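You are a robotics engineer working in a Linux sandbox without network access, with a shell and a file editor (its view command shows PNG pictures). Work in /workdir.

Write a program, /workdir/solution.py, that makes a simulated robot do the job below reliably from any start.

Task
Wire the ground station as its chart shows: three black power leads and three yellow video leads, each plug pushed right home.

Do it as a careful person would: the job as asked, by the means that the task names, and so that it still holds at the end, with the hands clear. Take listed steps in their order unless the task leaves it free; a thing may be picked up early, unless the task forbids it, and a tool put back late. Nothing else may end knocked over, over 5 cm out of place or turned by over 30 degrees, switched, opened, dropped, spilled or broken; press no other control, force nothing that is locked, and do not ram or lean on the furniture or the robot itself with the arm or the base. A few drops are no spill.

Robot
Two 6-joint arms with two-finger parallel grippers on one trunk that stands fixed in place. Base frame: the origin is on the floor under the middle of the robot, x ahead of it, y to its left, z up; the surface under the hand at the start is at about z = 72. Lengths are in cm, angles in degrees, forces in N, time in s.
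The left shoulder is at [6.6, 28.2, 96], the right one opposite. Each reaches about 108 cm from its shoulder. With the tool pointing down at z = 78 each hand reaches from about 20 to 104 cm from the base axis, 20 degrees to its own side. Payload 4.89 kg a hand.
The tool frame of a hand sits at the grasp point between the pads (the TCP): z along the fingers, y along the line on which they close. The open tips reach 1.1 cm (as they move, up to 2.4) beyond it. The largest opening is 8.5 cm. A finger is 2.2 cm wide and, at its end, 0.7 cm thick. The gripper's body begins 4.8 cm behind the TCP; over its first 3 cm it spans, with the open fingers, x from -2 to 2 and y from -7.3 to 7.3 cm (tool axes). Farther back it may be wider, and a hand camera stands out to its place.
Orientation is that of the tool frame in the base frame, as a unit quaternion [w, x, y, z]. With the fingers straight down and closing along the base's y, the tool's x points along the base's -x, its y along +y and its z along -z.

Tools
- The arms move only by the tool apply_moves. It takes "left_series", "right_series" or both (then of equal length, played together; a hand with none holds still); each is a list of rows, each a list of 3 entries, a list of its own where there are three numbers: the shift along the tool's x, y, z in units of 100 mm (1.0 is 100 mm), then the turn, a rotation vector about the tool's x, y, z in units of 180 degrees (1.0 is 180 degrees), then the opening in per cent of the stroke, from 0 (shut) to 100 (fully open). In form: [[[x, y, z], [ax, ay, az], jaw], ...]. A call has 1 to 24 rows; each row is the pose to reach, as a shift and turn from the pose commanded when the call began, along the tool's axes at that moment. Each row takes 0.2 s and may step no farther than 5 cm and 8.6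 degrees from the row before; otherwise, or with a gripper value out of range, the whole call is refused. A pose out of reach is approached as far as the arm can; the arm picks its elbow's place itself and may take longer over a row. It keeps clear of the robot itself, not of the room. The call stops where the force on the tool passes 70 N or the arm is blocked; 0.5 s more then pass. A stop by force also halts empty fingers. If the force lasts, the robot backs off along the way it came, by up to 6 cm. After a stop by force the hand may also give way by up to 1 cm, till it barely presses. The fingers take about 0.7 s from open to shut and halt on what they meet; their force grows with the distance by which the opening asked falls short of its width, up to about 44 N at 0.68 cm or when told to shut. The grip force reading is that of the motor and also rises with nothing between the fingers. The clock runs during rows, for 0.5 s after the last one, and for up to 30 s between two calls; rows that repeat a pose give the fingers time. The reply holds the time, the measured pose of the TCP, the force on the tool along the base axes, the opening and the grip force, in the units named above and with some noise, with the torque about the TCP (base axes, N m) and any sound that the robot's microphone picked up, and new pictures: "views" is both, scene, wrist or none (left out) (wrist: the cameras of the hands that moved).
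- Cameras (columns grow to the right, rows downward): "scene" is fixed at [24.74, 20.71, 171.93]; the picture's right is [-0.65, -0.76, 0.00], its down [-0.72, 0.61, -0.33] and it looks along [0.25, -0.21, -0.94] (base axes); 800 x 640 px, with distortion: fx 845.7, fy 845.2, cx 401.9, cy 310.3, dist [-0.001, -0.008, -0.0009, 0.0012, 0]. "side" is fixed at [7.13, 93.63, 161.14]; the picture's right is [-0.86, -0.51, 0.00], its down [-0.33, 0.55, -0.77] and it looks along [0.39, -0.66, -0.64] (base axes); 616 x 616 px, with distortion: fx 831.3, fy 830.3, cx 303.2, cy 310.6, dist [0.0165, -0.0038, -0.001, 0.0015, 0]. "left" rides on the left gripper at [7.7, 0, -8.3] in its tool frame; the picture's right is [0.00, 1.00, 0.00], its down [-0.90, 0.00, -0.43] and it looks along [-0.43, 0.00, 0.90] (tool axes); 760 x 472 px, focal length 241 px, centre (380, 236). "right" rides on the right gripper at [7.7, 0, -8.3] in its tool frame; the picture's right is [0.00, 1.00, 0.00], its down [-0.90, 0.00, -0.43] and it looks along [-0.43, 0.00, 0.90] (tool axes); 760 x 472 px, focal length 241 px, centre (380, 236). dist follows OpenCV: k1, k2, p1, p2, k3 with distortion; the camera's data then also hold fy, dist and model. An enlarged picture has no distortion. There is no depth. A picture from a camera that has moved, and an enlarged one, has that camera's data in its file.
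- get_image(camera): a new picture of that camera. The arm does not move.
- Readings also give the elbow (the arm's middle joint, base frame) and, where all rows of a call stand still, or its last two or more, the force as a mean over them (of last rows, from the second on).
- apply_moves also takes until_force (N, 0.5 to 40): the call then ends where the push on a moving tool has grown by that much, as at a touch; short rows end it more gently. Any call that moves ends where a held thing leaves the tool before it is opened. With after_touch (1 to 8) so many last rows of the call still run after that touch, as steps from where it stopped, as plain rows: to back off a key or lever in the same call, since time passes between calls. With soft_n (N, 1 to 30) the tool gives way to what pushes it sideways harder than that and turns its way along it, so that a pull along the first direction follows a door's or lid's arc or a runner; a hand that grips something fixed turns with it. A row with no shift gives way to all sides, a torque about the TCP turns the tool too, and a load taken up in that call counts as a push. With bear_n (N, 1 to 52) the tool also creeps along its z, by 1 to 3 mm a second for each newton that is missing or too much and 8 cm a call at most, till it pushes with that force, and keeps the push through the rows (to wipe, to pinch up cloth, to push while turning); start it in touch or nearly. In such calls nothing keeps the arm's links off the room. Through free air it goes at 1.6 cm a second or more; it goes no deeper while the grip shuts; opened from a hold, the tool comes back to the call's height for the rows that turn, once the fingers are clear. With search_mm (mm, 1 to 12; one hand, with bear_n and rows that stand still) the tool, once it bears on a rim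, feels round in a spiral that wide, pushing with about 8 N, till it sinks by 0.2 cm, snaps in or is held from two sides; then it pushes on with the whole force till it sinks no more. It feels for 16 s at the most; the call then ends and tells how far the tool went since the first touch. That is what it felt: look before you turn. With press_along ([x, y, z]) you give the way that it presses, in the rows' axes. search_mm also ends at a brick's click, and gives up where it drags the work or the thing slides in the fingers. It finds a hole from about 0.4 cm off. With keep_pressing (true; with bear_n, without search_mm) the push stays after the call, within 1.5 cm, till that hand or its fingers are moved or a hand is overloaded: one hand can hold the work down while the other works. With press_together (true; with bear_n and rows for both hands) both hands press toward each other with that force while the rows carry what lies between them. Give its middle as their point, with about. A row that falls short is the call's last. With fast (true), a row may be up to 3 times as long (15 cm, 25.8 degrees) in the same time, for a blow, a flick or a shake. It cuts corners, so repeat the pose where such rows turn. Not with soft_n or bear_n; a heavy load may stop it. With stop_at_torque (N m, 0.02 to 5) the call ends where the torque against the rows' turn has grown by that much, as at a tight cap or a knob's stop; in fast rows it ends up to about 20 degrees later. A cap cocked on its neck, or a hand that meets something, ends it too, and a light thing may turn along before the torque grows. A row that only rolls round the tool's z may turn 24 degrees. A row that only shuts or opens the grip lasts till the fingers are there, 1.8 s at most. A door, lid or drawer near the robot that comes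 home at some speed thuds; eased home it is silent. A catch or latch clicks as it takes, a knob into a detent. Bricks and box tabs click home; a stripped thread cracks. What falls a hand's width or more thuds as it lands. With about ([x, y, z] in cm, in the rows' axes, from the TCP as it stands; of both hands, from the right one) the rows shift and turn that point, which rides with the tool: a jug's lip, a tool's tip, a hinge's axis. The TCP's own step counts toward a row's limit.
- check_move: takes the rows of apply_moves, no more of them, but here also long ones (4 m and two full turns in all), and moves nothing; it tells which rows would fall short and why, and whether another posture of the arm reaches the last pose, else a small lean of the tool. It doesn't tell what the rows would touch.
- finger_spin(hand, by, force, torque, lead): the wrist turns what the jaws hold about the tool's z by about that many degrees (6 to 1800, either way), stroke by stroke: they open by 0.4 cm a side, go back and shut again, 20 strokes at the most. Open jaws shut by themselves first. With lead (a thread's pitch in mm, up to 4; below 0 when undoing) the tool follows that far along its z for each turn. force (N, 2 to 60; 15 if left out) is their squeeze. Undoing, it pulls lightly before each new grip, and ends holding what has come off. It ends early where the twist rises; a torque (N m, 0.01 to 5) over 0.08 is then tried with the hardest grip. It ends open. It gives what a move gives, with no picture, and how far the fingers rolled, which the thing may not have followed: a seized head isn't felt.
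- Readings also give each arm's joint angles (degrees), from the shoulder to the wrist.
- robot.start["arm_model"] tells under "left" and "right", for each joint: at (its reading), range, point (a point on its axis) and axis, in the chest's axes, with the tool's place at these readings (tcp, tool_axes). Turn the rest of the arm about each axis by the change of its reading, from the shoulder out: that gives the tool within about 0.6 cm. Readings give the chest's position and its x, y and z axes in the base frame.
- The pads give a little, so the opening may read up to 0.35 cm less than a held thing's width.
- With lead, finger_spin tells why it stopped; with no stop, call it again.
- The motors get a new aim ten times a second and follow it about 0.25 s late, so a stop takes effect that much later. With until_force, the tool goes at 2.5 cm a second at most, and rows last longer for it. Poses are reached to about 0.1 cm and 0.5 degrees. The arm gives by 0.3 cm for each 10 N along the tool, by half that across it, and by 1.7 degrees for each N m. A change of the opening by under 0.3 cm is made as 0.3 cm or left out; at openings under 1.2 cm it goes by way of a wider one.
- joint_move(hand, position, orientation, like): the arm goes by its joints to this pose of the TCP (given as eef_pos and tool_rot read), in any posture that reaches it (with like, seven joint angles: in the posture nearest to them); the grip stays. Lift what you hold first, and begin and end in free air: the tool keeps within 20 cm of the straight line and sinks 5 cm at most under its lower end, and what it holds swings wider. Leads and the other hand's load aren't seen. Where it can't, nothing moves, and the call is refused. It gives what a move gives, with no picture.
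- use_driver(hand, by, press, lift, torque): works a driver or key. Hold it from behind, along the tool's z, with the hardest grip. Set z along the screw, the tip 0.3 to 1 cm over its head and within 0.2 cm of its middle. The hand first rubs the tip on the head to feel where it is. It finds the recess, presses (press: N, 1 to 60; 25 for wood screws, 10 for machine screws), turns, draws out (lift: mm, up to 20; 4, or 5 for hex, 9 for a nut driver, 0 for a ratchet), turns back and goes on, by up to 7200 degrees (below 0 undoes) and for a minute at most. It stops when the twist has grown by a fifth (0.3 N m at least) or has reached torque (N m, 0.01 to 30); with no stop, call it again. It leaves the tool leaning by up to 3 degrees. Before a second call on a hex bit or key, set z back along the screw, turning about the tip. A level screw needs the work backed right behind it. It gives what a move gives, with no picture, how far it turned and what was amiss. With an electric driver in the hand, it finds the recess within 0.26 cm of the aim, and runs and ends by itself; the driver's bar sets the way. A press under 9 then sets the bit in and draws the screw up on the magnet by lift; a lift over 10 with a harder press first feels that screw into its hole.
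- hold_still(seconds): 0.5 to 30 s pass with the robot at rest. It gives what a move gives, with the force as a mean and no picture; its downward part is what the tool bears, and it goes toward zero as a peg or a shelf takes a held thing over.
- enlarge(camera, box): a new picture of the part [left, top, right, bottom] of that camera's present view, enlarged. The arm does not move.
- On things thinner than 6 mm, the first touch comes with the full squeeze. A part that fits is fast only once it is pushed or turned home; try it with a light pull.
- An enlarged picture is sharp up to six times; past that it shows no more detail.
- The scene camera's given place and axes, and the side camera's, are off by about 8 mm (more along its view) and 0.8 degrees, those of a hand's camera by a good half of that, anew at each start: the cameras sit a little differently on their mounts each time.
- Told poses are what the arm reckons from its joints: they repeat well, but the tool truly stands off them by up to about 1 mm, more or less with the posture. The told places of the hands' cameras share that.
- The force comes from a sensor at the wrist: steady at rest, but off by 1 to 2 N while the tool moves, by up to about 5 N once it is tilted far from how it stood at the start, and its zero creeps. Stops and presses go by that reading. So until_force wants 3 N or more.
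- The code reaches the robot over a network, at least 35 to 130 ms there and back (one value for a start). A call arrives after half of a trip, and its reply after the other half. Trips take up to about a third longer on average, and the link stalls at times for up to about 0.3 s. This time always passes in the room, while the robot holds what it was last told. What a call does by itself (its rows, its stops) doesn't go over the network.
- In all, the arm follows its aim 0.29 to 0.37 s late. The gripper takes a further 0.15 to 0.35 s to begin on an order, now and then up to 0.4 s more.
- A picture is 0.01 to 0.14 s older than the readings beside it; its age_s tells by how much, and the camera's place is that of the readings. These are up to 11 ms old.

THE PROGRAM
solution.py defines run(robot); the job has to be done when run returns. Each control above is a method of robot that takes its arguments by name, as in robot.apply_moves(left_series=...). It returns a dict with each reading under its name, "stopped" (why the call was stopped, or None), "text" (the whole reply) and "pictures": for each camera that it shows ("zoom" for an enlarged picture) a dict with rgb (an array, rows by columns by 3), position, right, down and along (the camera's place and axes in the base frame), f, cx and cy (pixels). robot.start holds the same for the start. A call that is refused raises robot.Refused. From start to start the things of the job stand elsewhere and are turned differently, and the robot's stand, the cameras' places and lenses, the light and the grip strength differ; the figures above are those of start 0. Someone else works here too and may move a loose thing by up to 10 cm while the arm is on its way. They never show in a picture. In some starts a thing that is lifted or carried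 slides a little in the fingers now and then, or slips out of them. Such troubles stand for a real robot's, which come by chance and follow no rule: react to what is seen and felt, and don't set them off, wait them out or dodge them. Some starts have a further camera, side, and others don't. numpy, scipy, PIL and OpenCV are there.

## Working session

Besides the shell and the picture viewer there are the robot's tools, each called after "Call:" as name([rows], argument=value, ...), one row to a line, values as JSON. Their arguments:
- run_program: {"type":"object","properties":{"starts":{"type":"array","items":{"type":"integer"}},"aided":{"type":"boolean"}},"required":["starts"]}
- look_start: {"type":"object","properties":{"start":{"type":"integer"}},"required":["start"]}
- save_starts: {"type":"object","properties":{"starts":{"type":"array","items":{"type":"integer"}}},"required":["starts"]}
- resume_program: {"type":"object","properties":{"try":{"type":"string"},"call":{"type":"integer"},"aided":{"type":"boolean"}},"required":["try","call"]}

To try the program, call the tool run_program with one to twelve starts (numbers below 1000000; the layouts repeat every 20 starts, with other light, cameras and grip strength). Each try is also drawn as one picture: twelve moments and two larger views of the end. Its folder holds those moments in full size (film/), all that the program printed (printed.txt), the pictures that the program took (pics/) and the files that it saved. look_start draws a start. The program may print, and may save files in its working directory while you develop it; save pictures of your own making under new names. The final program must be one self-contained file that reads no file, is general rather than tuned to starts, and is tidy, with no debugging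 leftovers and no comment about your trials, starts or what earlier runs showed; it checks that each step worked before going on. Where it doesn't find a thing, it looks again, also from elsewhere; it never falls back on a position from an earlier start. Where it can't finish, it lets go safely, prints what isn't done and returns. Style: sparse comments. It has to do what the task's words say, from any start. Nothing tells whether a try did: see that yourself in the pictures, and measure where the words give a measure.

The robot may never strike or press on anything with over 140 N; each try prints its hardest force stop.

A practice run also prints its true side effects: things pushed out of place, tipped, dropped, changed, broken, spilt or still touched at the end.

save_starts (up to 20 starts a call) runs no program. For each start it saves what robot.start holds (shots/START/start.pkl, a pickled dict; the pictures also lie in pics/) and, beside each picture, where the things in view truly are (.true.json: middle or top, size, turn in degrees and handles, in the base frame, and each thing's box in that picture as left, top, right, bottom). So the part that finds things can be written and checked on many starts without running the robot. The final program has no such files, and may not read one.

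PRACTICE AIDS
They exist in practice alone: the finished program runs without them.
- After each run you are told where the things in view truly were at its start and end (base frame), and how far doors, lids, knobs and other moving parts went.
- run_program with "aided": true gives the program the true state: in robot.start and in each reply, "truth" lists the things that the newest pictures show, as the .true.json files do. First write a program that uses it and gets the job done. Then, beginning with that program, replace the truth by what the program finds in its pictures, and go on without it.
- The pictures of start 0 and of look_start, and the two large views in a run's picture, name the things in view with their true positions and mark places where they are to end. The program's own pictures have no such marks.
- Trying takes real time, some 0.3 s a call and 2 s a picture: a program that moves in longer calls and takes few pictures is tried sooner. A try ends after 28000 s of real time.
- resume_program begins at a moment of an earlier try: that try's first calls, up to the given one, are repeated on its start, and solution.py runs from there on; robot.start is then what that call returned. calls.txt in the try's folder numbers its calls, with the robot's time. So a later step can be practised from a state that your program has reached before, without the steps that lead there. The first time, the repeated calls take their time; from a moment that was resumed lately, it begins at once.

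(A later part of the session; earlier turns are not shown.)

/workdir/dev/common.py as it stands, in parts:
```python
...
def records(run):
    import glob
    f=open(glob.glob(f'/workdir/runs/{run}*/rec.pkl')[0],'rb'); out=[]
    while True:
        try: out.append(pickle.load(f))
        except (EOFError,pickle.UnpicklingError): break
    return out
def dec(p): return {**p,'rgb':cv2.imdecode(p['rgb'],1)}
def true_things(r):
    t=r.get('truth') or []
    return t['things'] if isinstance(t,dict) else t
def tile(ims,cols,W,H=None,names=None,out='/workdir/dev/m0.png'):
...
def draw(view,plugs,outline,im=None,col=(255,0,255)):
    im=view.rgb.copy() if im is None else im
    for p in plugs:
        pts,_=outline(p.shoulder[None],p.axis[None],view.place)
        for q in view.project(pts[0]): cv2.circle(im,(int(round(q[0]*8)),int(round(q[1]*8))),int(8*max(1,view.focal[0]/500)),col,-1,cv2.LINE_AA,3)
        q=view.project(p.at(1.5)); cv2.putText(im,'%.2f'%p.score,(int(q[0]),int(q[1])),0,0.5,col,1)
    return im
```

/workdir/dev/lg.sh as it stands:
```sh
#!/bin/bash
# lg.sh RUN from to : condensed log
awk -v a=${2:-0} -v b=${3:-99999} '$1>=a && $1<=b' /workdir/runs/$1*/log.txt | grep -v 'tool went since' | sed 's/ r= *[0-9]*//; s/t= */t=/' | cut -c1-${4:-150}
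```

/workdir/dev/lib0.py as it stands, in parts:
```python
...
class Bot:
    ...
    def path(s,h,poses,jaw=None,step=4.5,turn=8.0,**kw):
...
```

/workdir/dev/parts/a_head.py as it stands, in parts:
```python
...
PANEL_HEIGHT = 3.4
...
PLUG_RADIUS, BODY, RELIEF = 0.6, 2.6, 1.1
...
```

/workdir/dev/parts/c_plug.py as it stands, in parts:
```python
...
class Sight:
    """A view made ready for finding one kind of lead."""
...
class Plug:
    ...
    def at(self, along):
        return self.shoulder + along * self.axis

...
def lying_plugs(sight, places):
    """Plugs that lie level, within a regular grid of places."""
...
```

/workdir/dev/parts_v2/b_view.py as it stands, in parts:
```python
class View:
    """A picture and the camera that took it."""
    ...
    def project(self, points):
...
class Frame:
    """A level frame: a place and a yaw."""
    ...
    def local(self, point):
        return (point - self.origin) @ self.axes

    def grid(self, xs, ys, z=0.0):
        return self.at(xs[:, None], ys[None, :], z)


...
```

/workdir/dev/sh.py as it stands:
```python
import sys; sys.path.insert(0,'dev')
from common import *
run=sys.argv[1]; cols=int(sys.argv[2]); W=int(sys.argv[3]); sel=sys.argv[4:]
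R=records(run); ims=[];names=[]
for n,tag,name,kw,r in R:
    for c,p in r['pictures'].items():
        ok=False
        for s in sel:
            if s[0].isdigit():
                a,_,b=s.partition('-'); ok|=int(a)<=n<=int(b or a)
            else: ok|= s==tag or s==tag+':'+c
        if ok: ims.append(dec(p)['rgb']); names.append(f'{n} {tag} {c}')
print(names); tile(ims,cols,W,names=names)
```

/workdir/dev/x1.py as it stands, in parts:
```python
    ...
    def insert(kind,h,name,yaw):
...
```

View /workdir/dev/m0.png

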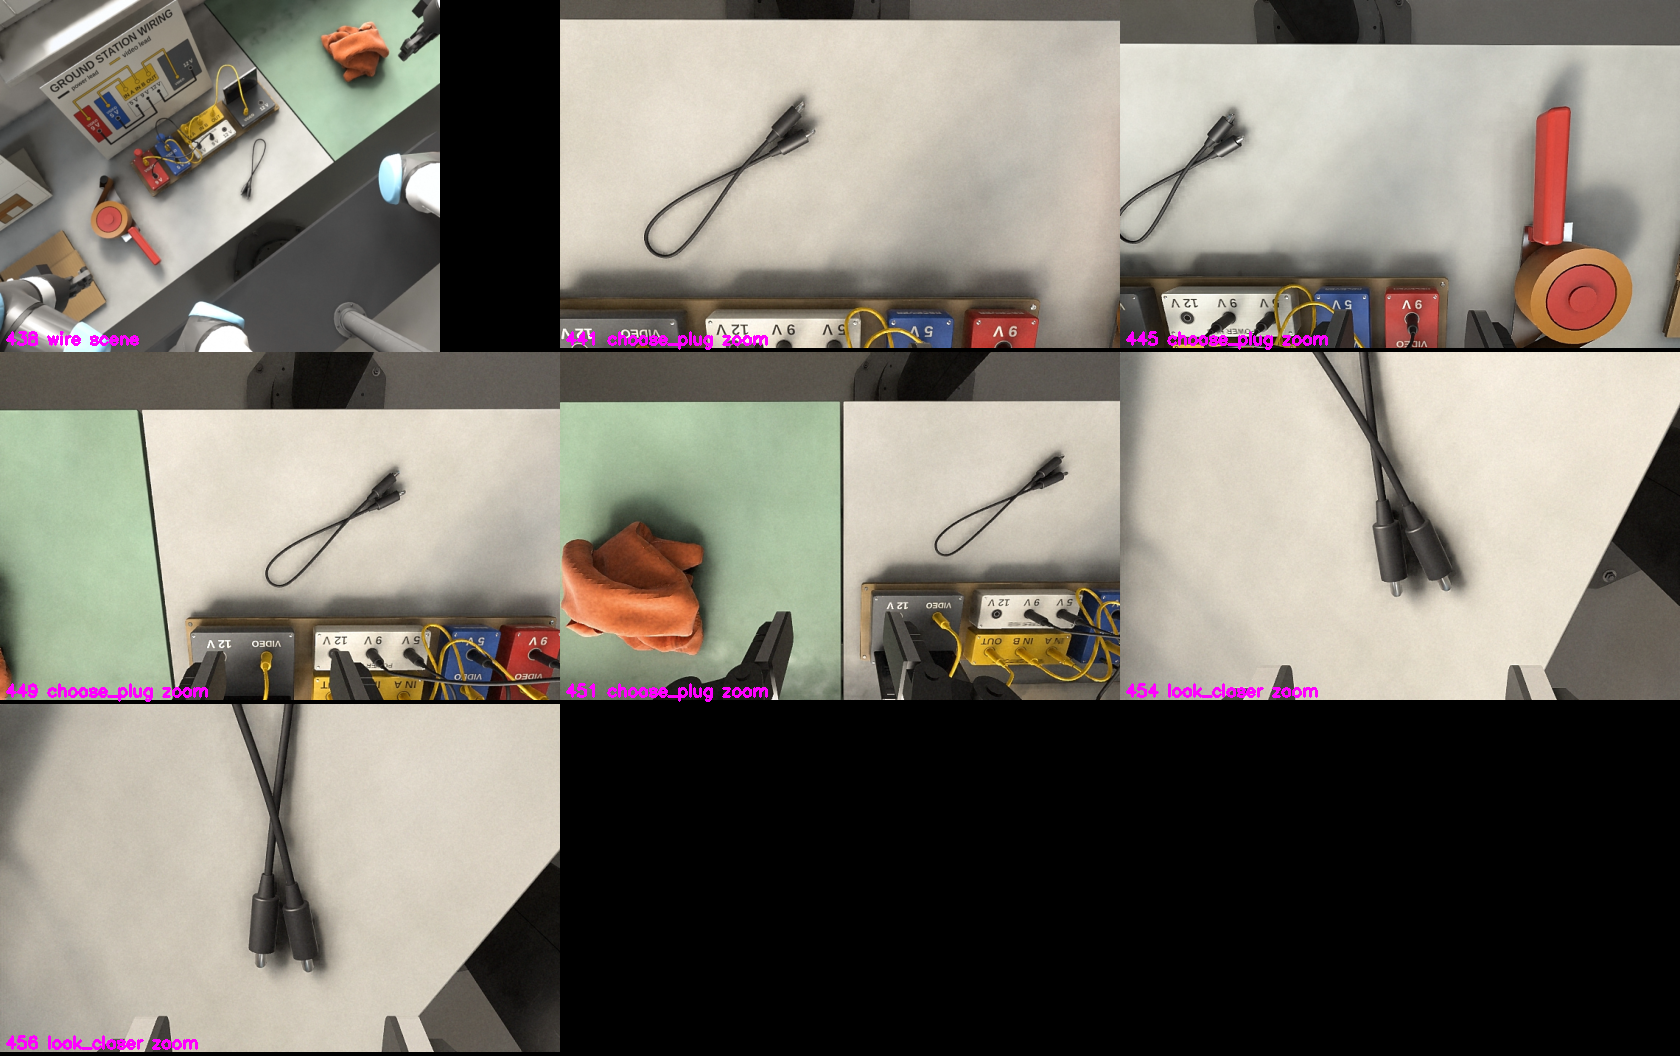

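```bash
cd /workdir && cat > dev/ly.py <<'E'
import sys; sys.path.insert(0,'dev')
from common import *
exec(''.join(open('dev/parts/'+f).read() for f in('a_head.py','b_view.py','c_board.py','c_plug.py')))
run=sys.argv[1]; kind=sys.argv[2]; ns=[int(a) for a in sys.argv[3:]]
R=records(run); cal=[r[3] for r in R if r[2]=='note:cal'][-1]
ims=[];names=[]
for n,tag,name,kw,r in R:
    if n in ns and name=='enlarge':
        h=kw['camera']; B=Frame(*cal['boards'][h]); v=View(dec(r['pictures']['zoom']),cal['mount'][h])
        T=[t for t in true_things(r) if t['name']==kind+' plug' and t['centre'][2]<73.5]
        c=np.mean([B.local(np.array(t['centre'])) for t in T],0)
        print(n,[(B.local(np.array(t['centre'])).round(2).tolist(),t['tilt']) for t in T])
        span=np.arange(-5,5,0.15); S=Sight(v,kind,lying=True)
        P=lying_plugs(S,B.grid(c[0]+span,c[1]+span,PLUG_RADIUS-PANEL_HEIGHT))
        print('   ',[(B.local(p.middle).round(2).tolist(),p.axis.round(2).tolist(),round(p.score,2)) for p in P])
        im=draw(v,P,outline); u=v.project(B.at(*c)).astype(int); w=int(v.focal[0]/5)
        ims.append(im[max(u[1]-w,0):u[1]+w,max(u[0]-w,0):u[0]+w]); names.append(n)
        f=S.glint if S.glint is not None else S.fill
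        ims.append((f*120)[max(u[1]-w,0):u[1]+w,max(u[0]-w,0):u[0]+w]); names.append('glint')
tile(ims,4,400,400,names=names)
E
python dev/ly.py 023_start31 power 441 454 456 474
```

```text
441 [([-18.69, 1.04, -2.83], 94), ([-20.28, 0.53, -2.93], 90)]
    [([-18.71, -0.03, -2.8], [0.32, -0.95, 0.0], 0.53), ([-20.28, 0.53, -2.8], [-0.68, 0.74, 0.0], 0.48)]
454 [([-18.69, 1.04, -2.83], 94), ([-20.28, 0.53, -2.93], 90)]
    [([-19.0, 0.86, -2.8], [-0.49, 0.87, 0.0], 0.58)]
456 [([-18.69, 1.04, -2.83], 94), ([-20.28, 0.53, -2.93], 90)]
    [([-18.59, 1.1, -2.8], [-0.43, 0.9, 0.0], 0.62), ([-17.63, -1.96, -2.8], [0.5, -0.87, 0.0], 0.53)]
474 [([-18.58, 0.97, -2.78], 94), ([-20.17, 0.46, -2.88], 90)]
    [([-18.11, -0.99, -2.8], [0.52, -0.86, 0.0], 0.6)]
```

View /workdir/dev/m0.png

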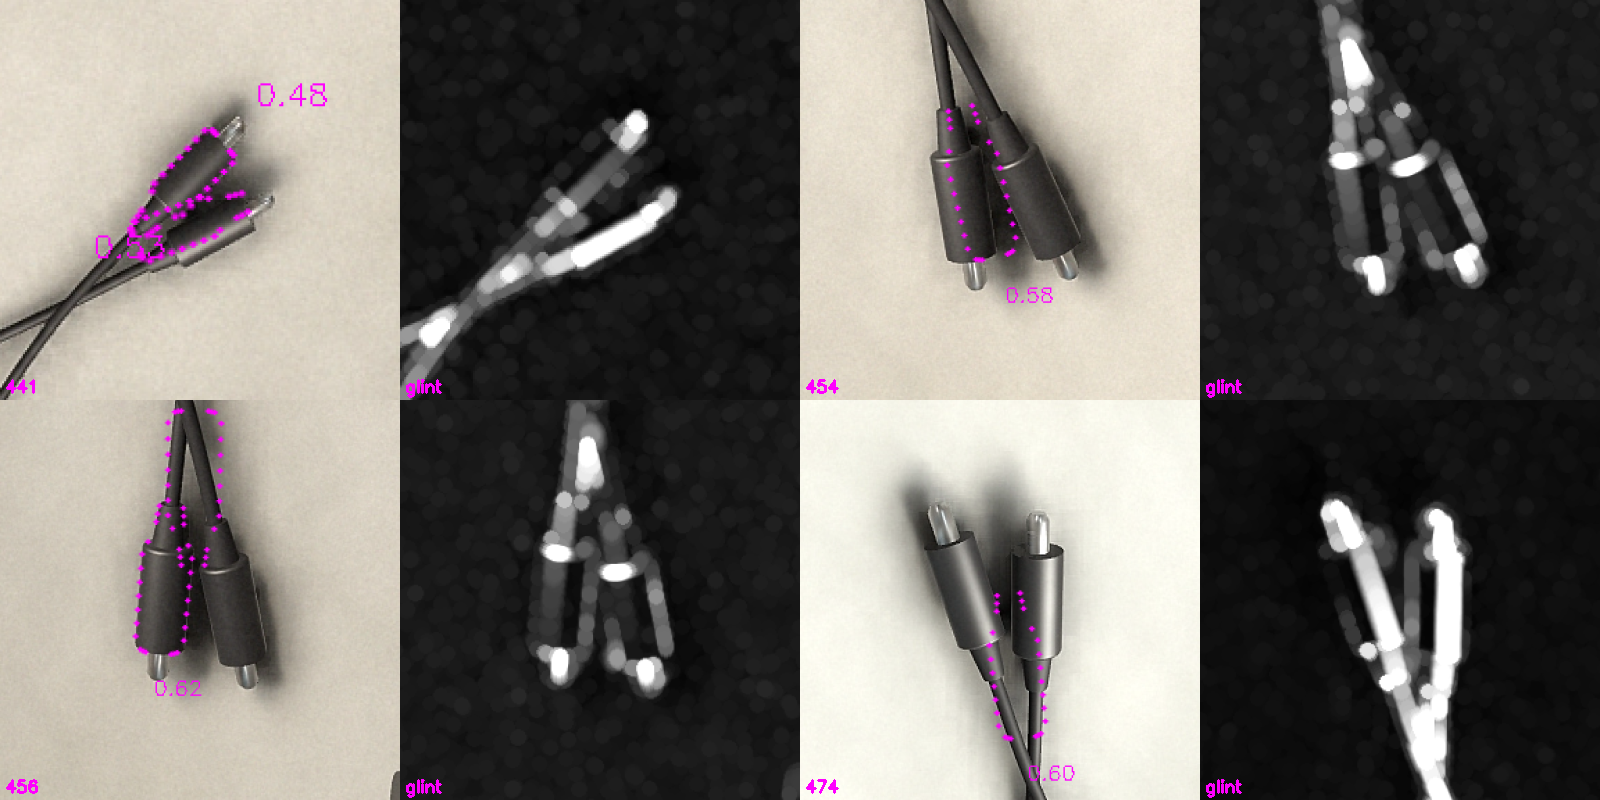

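```bash
cd /workdir && dev/lg.sh 023_start37 330 520 150 | grep -v 'stopped in row [12] '; dev/lg.sh 023_start37 622 990 150 | grep -v 'stopped in row [12] ' | cut -c1-110; python dev/sh.py 023_start37 3 560 340 350-354 438-446 457-460
```

```text
 332 t=727 grasp left [-0.03 0.12 -0.04] 0.98 1.22
 332 t=727 socket blue 5 V [-0.08 0.02 0.00]
 338 t=740    [seat] heard: snap
 339 t=741 pushed [0.01 -0.02 -0.05] True
 342 t=744 gap blue 5 V -0.04
 343 t=747    [rise] stopped in row 13 (left hand): the force on the tool changed by as much as was asked; the commanded pose now l
 350 t=768 LEAD power red 9 V hub 9 V
 353 t=777 table ((1.00, 0.84, [-16.09 15.36]), (0.86, 0.75, [-12.91 16.49]), (0.34, 0.55, [-10.58 9.19]), (0.16, 0.47, [-7.53 7.46]))
 356 t=788 table ((1.00, 0.80, [-16.08 15.28]), (1.00, 0.83, [-12.90 16.42]))
 360 t=795 pinched right [-16.08 15.28 -2.80] 1.25
 372 t=826 hanging left [-14.93 -9.12 2.70] [-0.02 -0.05 -1.00] (0.87, 0.93, 0.91)
 374 t=828 close slant 34.15 toward -1.85 [0.91] [0.03 0.01 0.01] 0.91
 377 t=831 grasp left [0.03 0.12 0.04] 0.99 1.25
 388 t=851 hanging right [-16.23 -9.68 3.27] [-0.16 -0.10 -0.98] (0.92, 0.88, 0.79)
 390 t=853 close slant 44.00 toward 9.82 [0.85] [-0.02 -0.01 -0.04] 0.94
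 393 t=856 grasp right [-0.03 -0.07 -0.03] 0.99 1.25
 399 t=869 grasp right [-0.00 -0.00 -0.00] 0.83 1.22
 399 t=869 socket hub 9 V [-0.02 -0.01 0.00]
 404 t=881    [seat] heard: snap
 405 t=882 pushed [0.08 0.02 -0.04] True
 408 t=885 gap hub 9 V -0.08
 415 t=908 grasp left [0.01 0.13 0.02] 0.99 1.25
 415 t=908 socket red 9 V [-0.20 0.03 0.00]
 420 t=920    [seat] heard: snap
 421 t=921 pushed [0.11 -0.01 -0.17] True
 424 t=924 gap red 9 V -0.04
 428 t=937 LEAD power hub 12 V monitor 12 V
 431 t=946 table ((0.20, 0.49, [-7.52 7.40]), (0.19, 0.48, [-10.10 11.68]), (-0.79, 0.53, [-4.88 15.62]))
 435 t=962 table ((0.28, 0.51, [-7.52 7.35]), (-0.32, 0.68, [-4.78 -2.65]))
 439 t=974 table ((0.32, 0.53, [-10.35 8.12]))
 441 t=977 table ()
 444 t=985 table ((0.60, 0.64, [-7.54 7.57]), (0.52, 0.67, [-10.44 8.10]))
 448 t=991 pinched right [-10.44 8.10 -2.80] 1.25
 450 t=998    [pick] heard: pop, pop
 460 t=1022 hanging left [-15.35 -9.58 2.55] [0.02 -0.07 -1.00] (0.85, 0.94, 0.92)
 462 t=1024 close slant 31.85 toward -4.15 [0.90] [-0.00 0.00 -0.01] 0.90
 465 t=1027 grasp left [-0.03 0.08 -0.06] 0.99 1.25
 476 t=1048 hanging right [-16.87 -9.74 3.08] [-0.23 -0.03 -0.97] (0.94, 0.93, 0.92)
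 478 t=1050 close slant 44.00 toward 8.18 [0.67] [-0.03 0.00 -0.02] 0.67
 481 t=1052 grasp right [-0.00 -0.06 -0.01] 1.00 1.25
 487 t=1066 grasp left [-0.06 0.12 -0.09] 0.96 1.25
 487 t=1066 socket hub 12 V [0.01 -0.03 0.00]
 493 t=1078 search -0.22
 495 t=1097    [seat] heard: snap
 496 t=1098 pushed [-0.05 0.04 -0.02] True
 499 t=1101 gap hub 12 V 0.00
 506 t=1124 grasp right [0.23 -0.09 0.24] 0.68 1.22
 506 t=1124 socket monitor 12 V [-0.01 -0.01 0.00]
 512 t=1138    [seat] heard: snap
 513 t=1139 pushed [0.04 -0.04 -0.02] True
 516 t=1141 gap monitor 12 V -0.06
 622 t=1464 recheck monitor 12 V 0.08
 625 t=1477 LEAD power blue 5 V hub 5 V
 628 t=1486 table ((0.45, 0.59, [-12.83 -17.30]))
 632 t=1501 table ()
 636 t=1514 table ((0.36, 0.54, [-18.11 -22.12]))
 638 t=1517 table ((0.53, 0.61, [-18.06 -22.17]))
 640 t=1521 table ((0.55, 0.62, [-18.16 -22.17]), (0.22, 0.49, [-13.28 -22.59]))
 644 t=1527 pinched right [-18.16 -22.17 -2.80] 1.25
 656 t=1556 hanging left [-12.06 -13.58 7.42] [0.49 -0.36 -0.79] (0.36, 0.36, 0.59)
 663 t=1568 hanging left [-12.63 -12.69 7.81] [0.40 -0.18 -0.90] (0.32, 0.47, 0.50)
 671 t=1584 hanging left [-12.99 -11.98 13.51] [0.34 0.19 -0.92] (0.43, 0.37, 0.54)
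 678 t=1597 hanging left [-13.09 -12.01 13.43] [0.30 0.19 -0.94] (0.42, 0.36, 0.50)
 685 t=1610 hanging left [-13.34 -11.57 13.54] [0.28 0.22 -0.93] (0.31, 0.42, 0.48)
 692 t=1636 TROUBLE advance the hanging plug could not be taken
 696 t=1647 table ((1.00, 0.81, [-13.47 -16.42]), (0.77, 0.74, [-8.30 9.68]))
 698 t=1652 table ((1.00, 0.81, [-13.49 -16.47]))
 702 t=1658 pinched right [-13.49 -16.47 -2.80] 1.25
 714 t=1688 hanging left [-17.23 -8.37 7.87] [0.51 0.63 -0.59] (0.35, 0.30, 0.45)
 721 t=1699 hanging left [-17.19 -9.32 7.46] [0.56 0.05 -0.83] (0.48, 0.31, 0.41)
 729 t=1716 hanging left [-17.55 -9.75 13.32] [0.42 -0.35 -0.84] (0.26, 0.48, 0.50)
 736 t=1728 hanging left [-17.45 -9.52 13.37] [0.50 -0.14 -0.86] (0.25, 0.43, 0.57)
 743 t=1742 hanging left [-17.70 -9.81 13.03] [0.18 0.10 -0.98] (0.33, 0.40, 0.47)
 750 t=1768 TROUBLE advance the hanging plug could not be taken
 754 t=1778 table ((1.00, 0.84, [-17.58 6.09]), (0.16, 0.47, [-14.13 -12.40]))
 759 t=1796 table ((1.00, 0.85, [-17.64 6.09]))
 763 t=1802 pinched left [-17.55 6.24 -2.71] 1.25
 775 t=1832 hanging right [-17.29 -11.04 7.10] [0.52 -0.52 -0.68] (0.51, 0.36, 0.35)
 782 t=1844 hanging right [-16.97 -10.10 6.74] [0.51 -0.28 -0.81] (0.33, 0.43, 0.45)
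 790 t=1860 hanging right [-16.89 -10.07 12.50] [0.55 -0.04 -0.83] (0.28, 0.43, 0.44)
 797 t=1872 hanging right [-16.94 -10.27 12.70] [0.59 0.23 -0.78] (0.38, 0.31, 0.43)
 804 t=1883 hanging right [-16.96 -10.07 12.65] [0.56 0.26 -0.79] (0.37, 0.29, 0.34)
 811 t=1906 TROUBLE advance the hanging plug could not be taken
 817 t=1925 table ((1.00, 0.91, [-16.55 -8.90]), (0.91, 0.76, [-14.72 15.27]))
 823 t=1951 table ((1.00, 0.91, [-16.42 -9.01]))
 827 t=1957 pinched left [-16.34 -8.85 -2.71] 1.25
 839 t=1988 hanging right [-19.03 -9.33 7.14] [0.09 -0.12 -0.99] (0.36, 0.34, 0.46)
 846 t=1999 hanging right [-19.07 -9.31 7.20] [0.08 -0.11 -0.99] (0.44, 0.30, 0.47)
 854 t=2016 hanging right [-18.36 -9.21 13.35] [0.49 0.34 -0.80] (0.38, 0.25, 0.52)
 861 t=2027 hanging right [-18.93 -9.60 13.19] [0.13 -0.15 -0.98] (0.36, 0.33, 0.44)
 868 t=2038 hanging right [-18.94 -9.64 13.20] [0.13 -0.19 -0.97] (0.33, 0.33, 0.47)
 875 t=2061 TROUBLE advance the hanging plug could not be taken
 881 t=2080 table ((1.00, 0.84, [-14.85 12.88]), (0.14, 0.46, [-18.60 -5.46]))
 885 t=2093 table ((1.00, 0.88, [-14.85 12.77]))
 889 t=2099 pinched right [-14.85 12.77 -2.80] 1.25
 901 t=2130 hanging left [-18.57 -9.26 7.00] [-0.26 0.40 -0.88] (0.63, 0.52, 0.35)
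 909 t=2147 hanging left [-15.70 -12.98 14.93] [-0.51 -0.13 -0.85] (0.86, 0.92, 0.76)
 911 t=2151 close slant 44.00 toward 9.43 [0.85] [0.02 0.00 0.01] 0.82
 914 t=2154 grasp left [-0.04 0.13 -0.04] 0.95 1.25
 926 t=2177 hanging right [-18.63 -8.36 5.35] [-0.19 0.58 -0.79] (0.39, 0.73, 0.67)
 934 t=2194 hanging right [-16.98 -6.37 13.15] [0.24 0.55 -0.80] (0.57, 0.51, 0.81)
 936 t=2199 close slant 15.00 toward -36.71 [0.92] [0.01 -0.01 -0.03] 0.90
 939 t=2201 grasp right [0.02 -0.08 0.06] 0.97 1.25
 945 t=2215 grasp right [-0.00 0.01 -0.02] 0.87 1.22
 945 t=2215 socket hub 5 V [-0.04 -0.00 0.00]
 951 t=2228 search -0.19
 952 t=2234 pushed [0.05 0.02 -0.14] True
 955 t=2236 gap hub 5 V -0.08
 962 t=2259 grasp left [0.02 0.13 0.02] 0.95 1.25
 962 t=2259 socket blue 5 V None
 968 t=2273 search -0.05
 969 t=2280 pushed [0.04 -0.03 -0.33] True
 972 t=2282 doubt -0.14
 977 t=2295 gap blue 5 V -0.08
['350 wire scene', '353 choose_plug zoom', '439 choose_plug zoom', '441 choose_plug zoom', '444 look_closer zoom', '458 watch zoom', '460 watch zoom']
```

View /workdir/dev/m0.png

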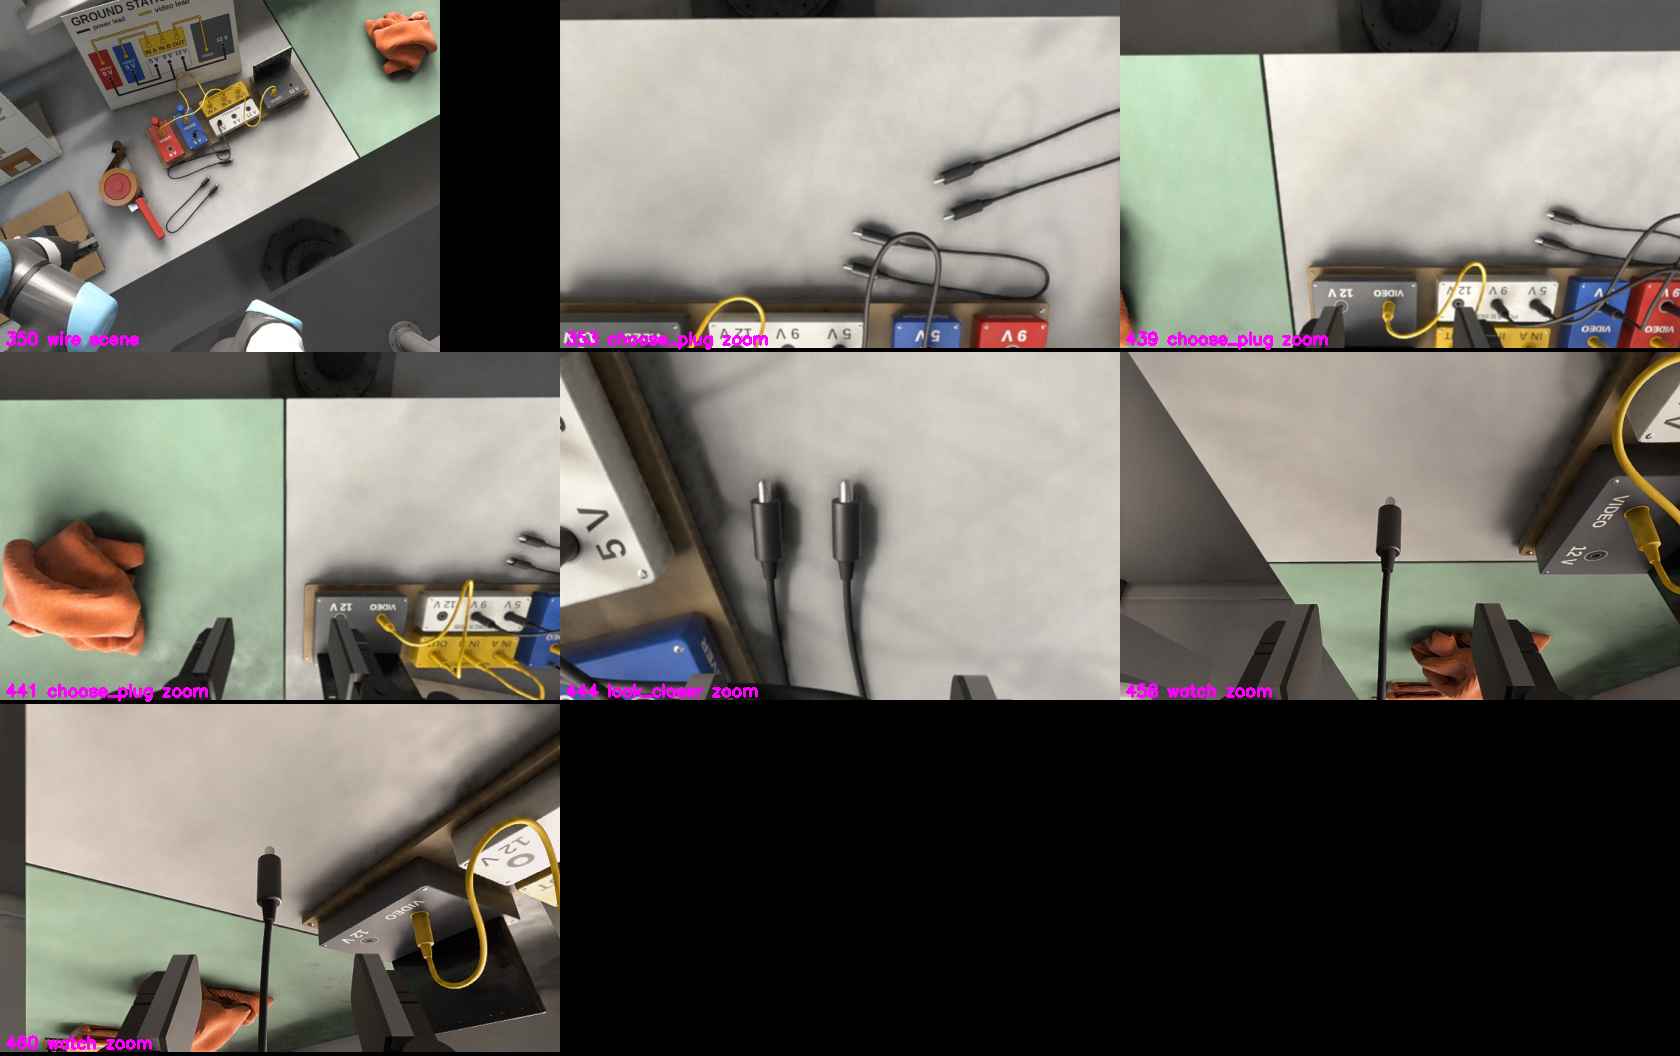

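```bash
cd /workdir && python dev/sh.py 023_start37 2 800 428 431 435 444 ; python dev/fo.py 023_start37 right 442 452
```

```text
['428 wire scene', '431 choose_plug zoom', '435 choose_plug zoom', '444 look_closer zoom']
442 look_closer apply_moves {'right_series': 24} [-9.71  0.22 13.59] [-0.6 -0.6  0.5] 5.02 None
443 look_closer apply_moves {'right_series': 6} [-10.31   8.05  11.19] [-0.3 -0.5  0.4] 5.02 None
445 pinch apply_moves {'right_series': 2} [-10.38   8.14   4.38] [-0.9 -0.8  0.5] 2.28 None
446 pinch apply_moves {'right_series': 2} [-10.42   8.05   1.3 ] [-0.4 -0.5  0.9] 2.28 None
447 pinch apply_moves {'right_series': 6, 'until_force': 6} [-10.46   8.13  -0.69] [-0.4 -0.3  0.8] 2.28 None
448 pinch apply_moves {'right_series': 1} [-10.46   8.13  -0.74] [-0.4 -0.5  0.5] 1.25 None
449 pick apply_moves {'right_series': 2} [-10.48   8.1    1.81] [-0.8 -0.4 -0.2] 1.25 None
450 pick apply_moves {'right_series': 23} [-14.13 -14.59  18.98] [-0.4 -1.4 -0.5] 1.25 None
451 pick apply_moves {'right_series': 24} [-18.41 -15.5   37.46] [-0.3 -1.3 -1. ] 1.25 None
452 hand_over apply_moves {'left_series': 24} [-18.39 -15.5   37.52] [-0.5 -1.3 -0.4] 1.25 None
```

View /workdir/dev/m0.png

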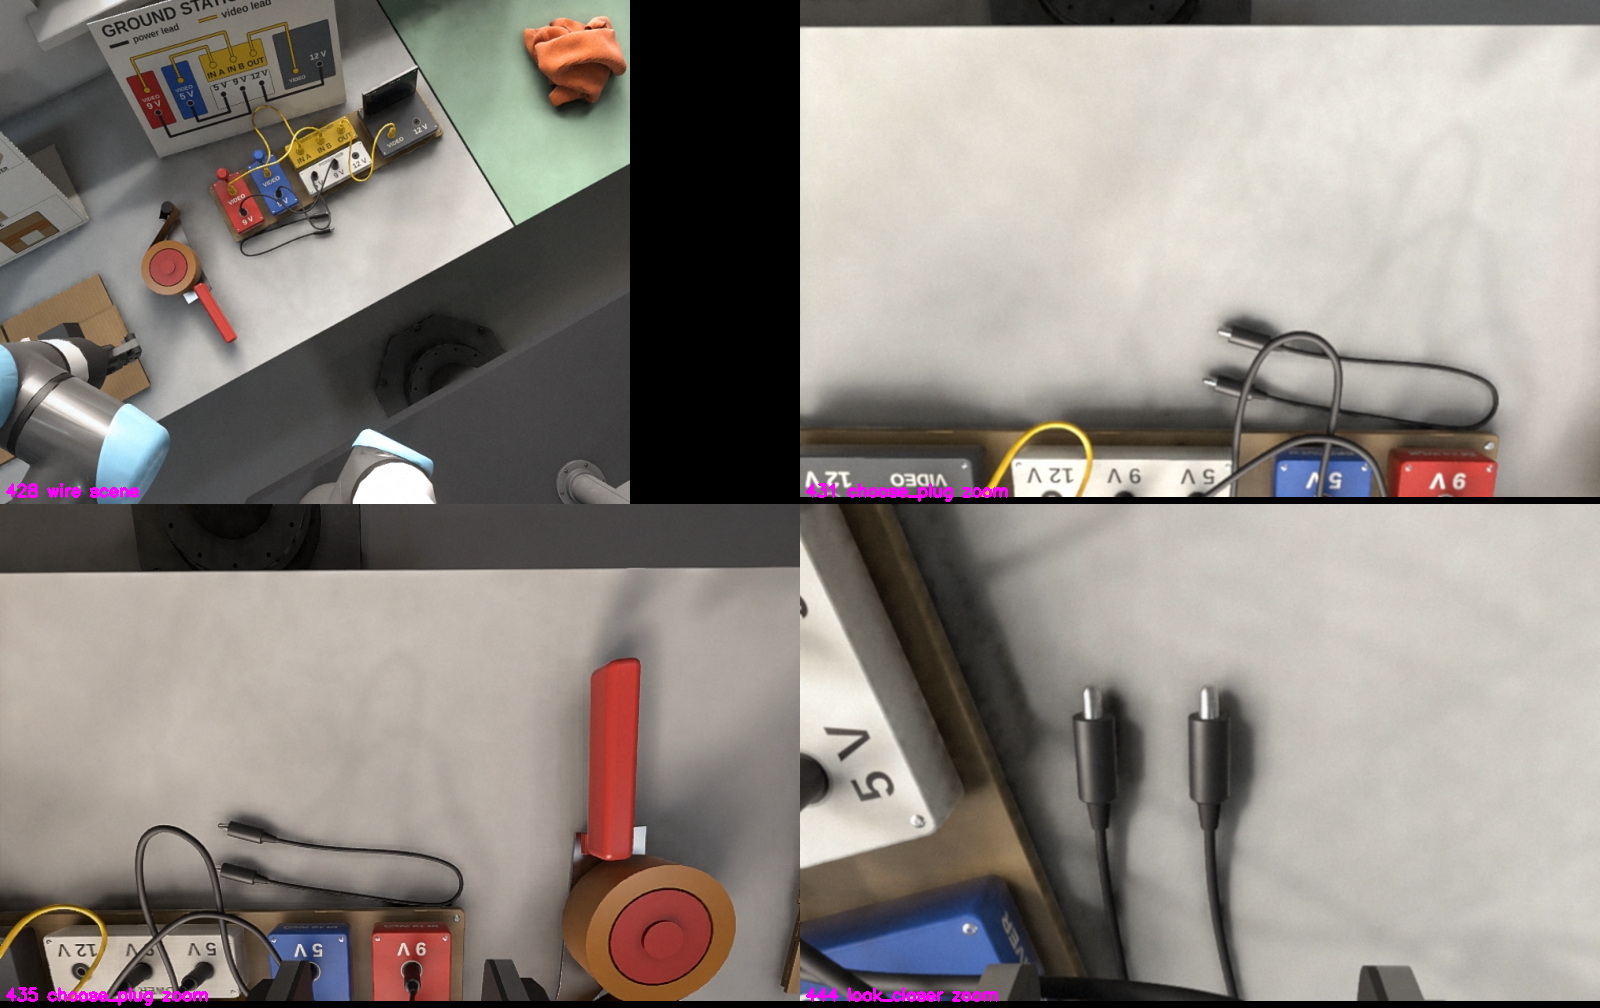

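```bash
cd /workdir && python dev/sh.py 023_start37 3 560 650-671 897-909 | tail -1; python dev/tr.py 023_start37 650 910 | cut -c1-200 | awk 'NR%3==0' | head -50
```

```text
['652 watch zoom', '654 watch zoom', '656 watch zoom', '659 watch zoom', '661 watch zoom', '663 watch zoom', '667 watch zoom', '669 watch zoom', '671 watch zoom', '897 watch zoom', '899 watch zoom', '901 watch zoom', '905 watch zoom', '907 watch zoom', '909 watch zoom']
656 watch [('p', [-18.1, -15.0, 35.5], 68), ('p', [-13.2, -12.7, 9.0], 27)]
663 watch [('p', [-18.1, -15.0, 35.5], 68), ('p', [-13.2, -12.7, 9.0], 27)]
671 watch [('p', [-18.2, -14.9, 41.6], 67), ('p', [-13.6, -12.4, 14.7], 27)]
678 watch [('p', [-18.2, -14.9, 41.6], 67), ('p', [-13.6, -12.4, 14.7], 27)]
685 watch [('p', [-18.2, -14.9, 41.6], 67), ('p', [-13.6, -12.4, 14.7], 27)]
710 watch [('p', [-18.0, -14.8, 35.6], 68), ('p', [-17.8, -9.7, 8.5], 28)]
717 watch [('p', [-18.0, -14.8, 35.6], 68), ('p', [-17.8, -9.7, 8.5], 28)]
725 watch [('p', [-18.1, -14.8, 41.4], 68), ('p', [-18.0, -10.0, 14.3], 27)]
732 watch [('p', [-18.1, -14.8, 41.4], 68), ('p', [-18.0, -10.0, 14.3], 27)]
739 watch [('p', [-18.1, -14.8, 41.4], 68), ('p', [-18.0, -10.0, 14.3], 27)]
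754 choose_plug []
773 watch [('p', [-17.8, -9.9, 7.7], 36), ('p', [-18.2, -4.5, 35.5], 67)]
780 watch [('p', [-17.8, -9.9, 7.7], 36), ('p', [-18.2, -4.5, 35.5], 67)]
788 watch [('p', [-17.7, -10.1, 13.5], 36), ('p', [-18.2, -4.5, 41.3], 67)]
795 watch [('p', [-17.7, -10.1, 13.5], 36), ('p', [-18.2, -4.5, 41.3], 67)]
802 watch [('p', [-17.7, -10.1, 13.5], 36), ('p', [-18.2, -4.5, 41.3], 67)]
823 look_closer []
839 watch [('p', [-18.0, -4.6, 35.4], 67), ('p', [-19.0, -8.9, 8.2], 31)]
846 watch [('p', [-18.0, -4.6, 35.4], 67), ('p', [-19.0, -8.9, 8.2], 31)]
854 watch [('p', [-18.1, -4.6, 41.5], 67), ('p', [-18.9, -9.1, 14.2], 31)]
861 watch [('p', [-18.0, -4.6, 41.5], 67), ('p', [-18.9, -9.1, 14.2], 31)]
868 watch [('p', [-18.1, -4.6, 41.5], 67), ('p', [-18.9, -9.1, 14.2], 31)]
897 watch [('p', [-18.0, -14.8, 35.5], 67), ('p', [-18.5, -10.0, 8.1], 32)]
905 watch [('p', [-10.6, -13.5, 43.5], 67), ('p', [-15.2, -13.0, 16.1], 32)]
```

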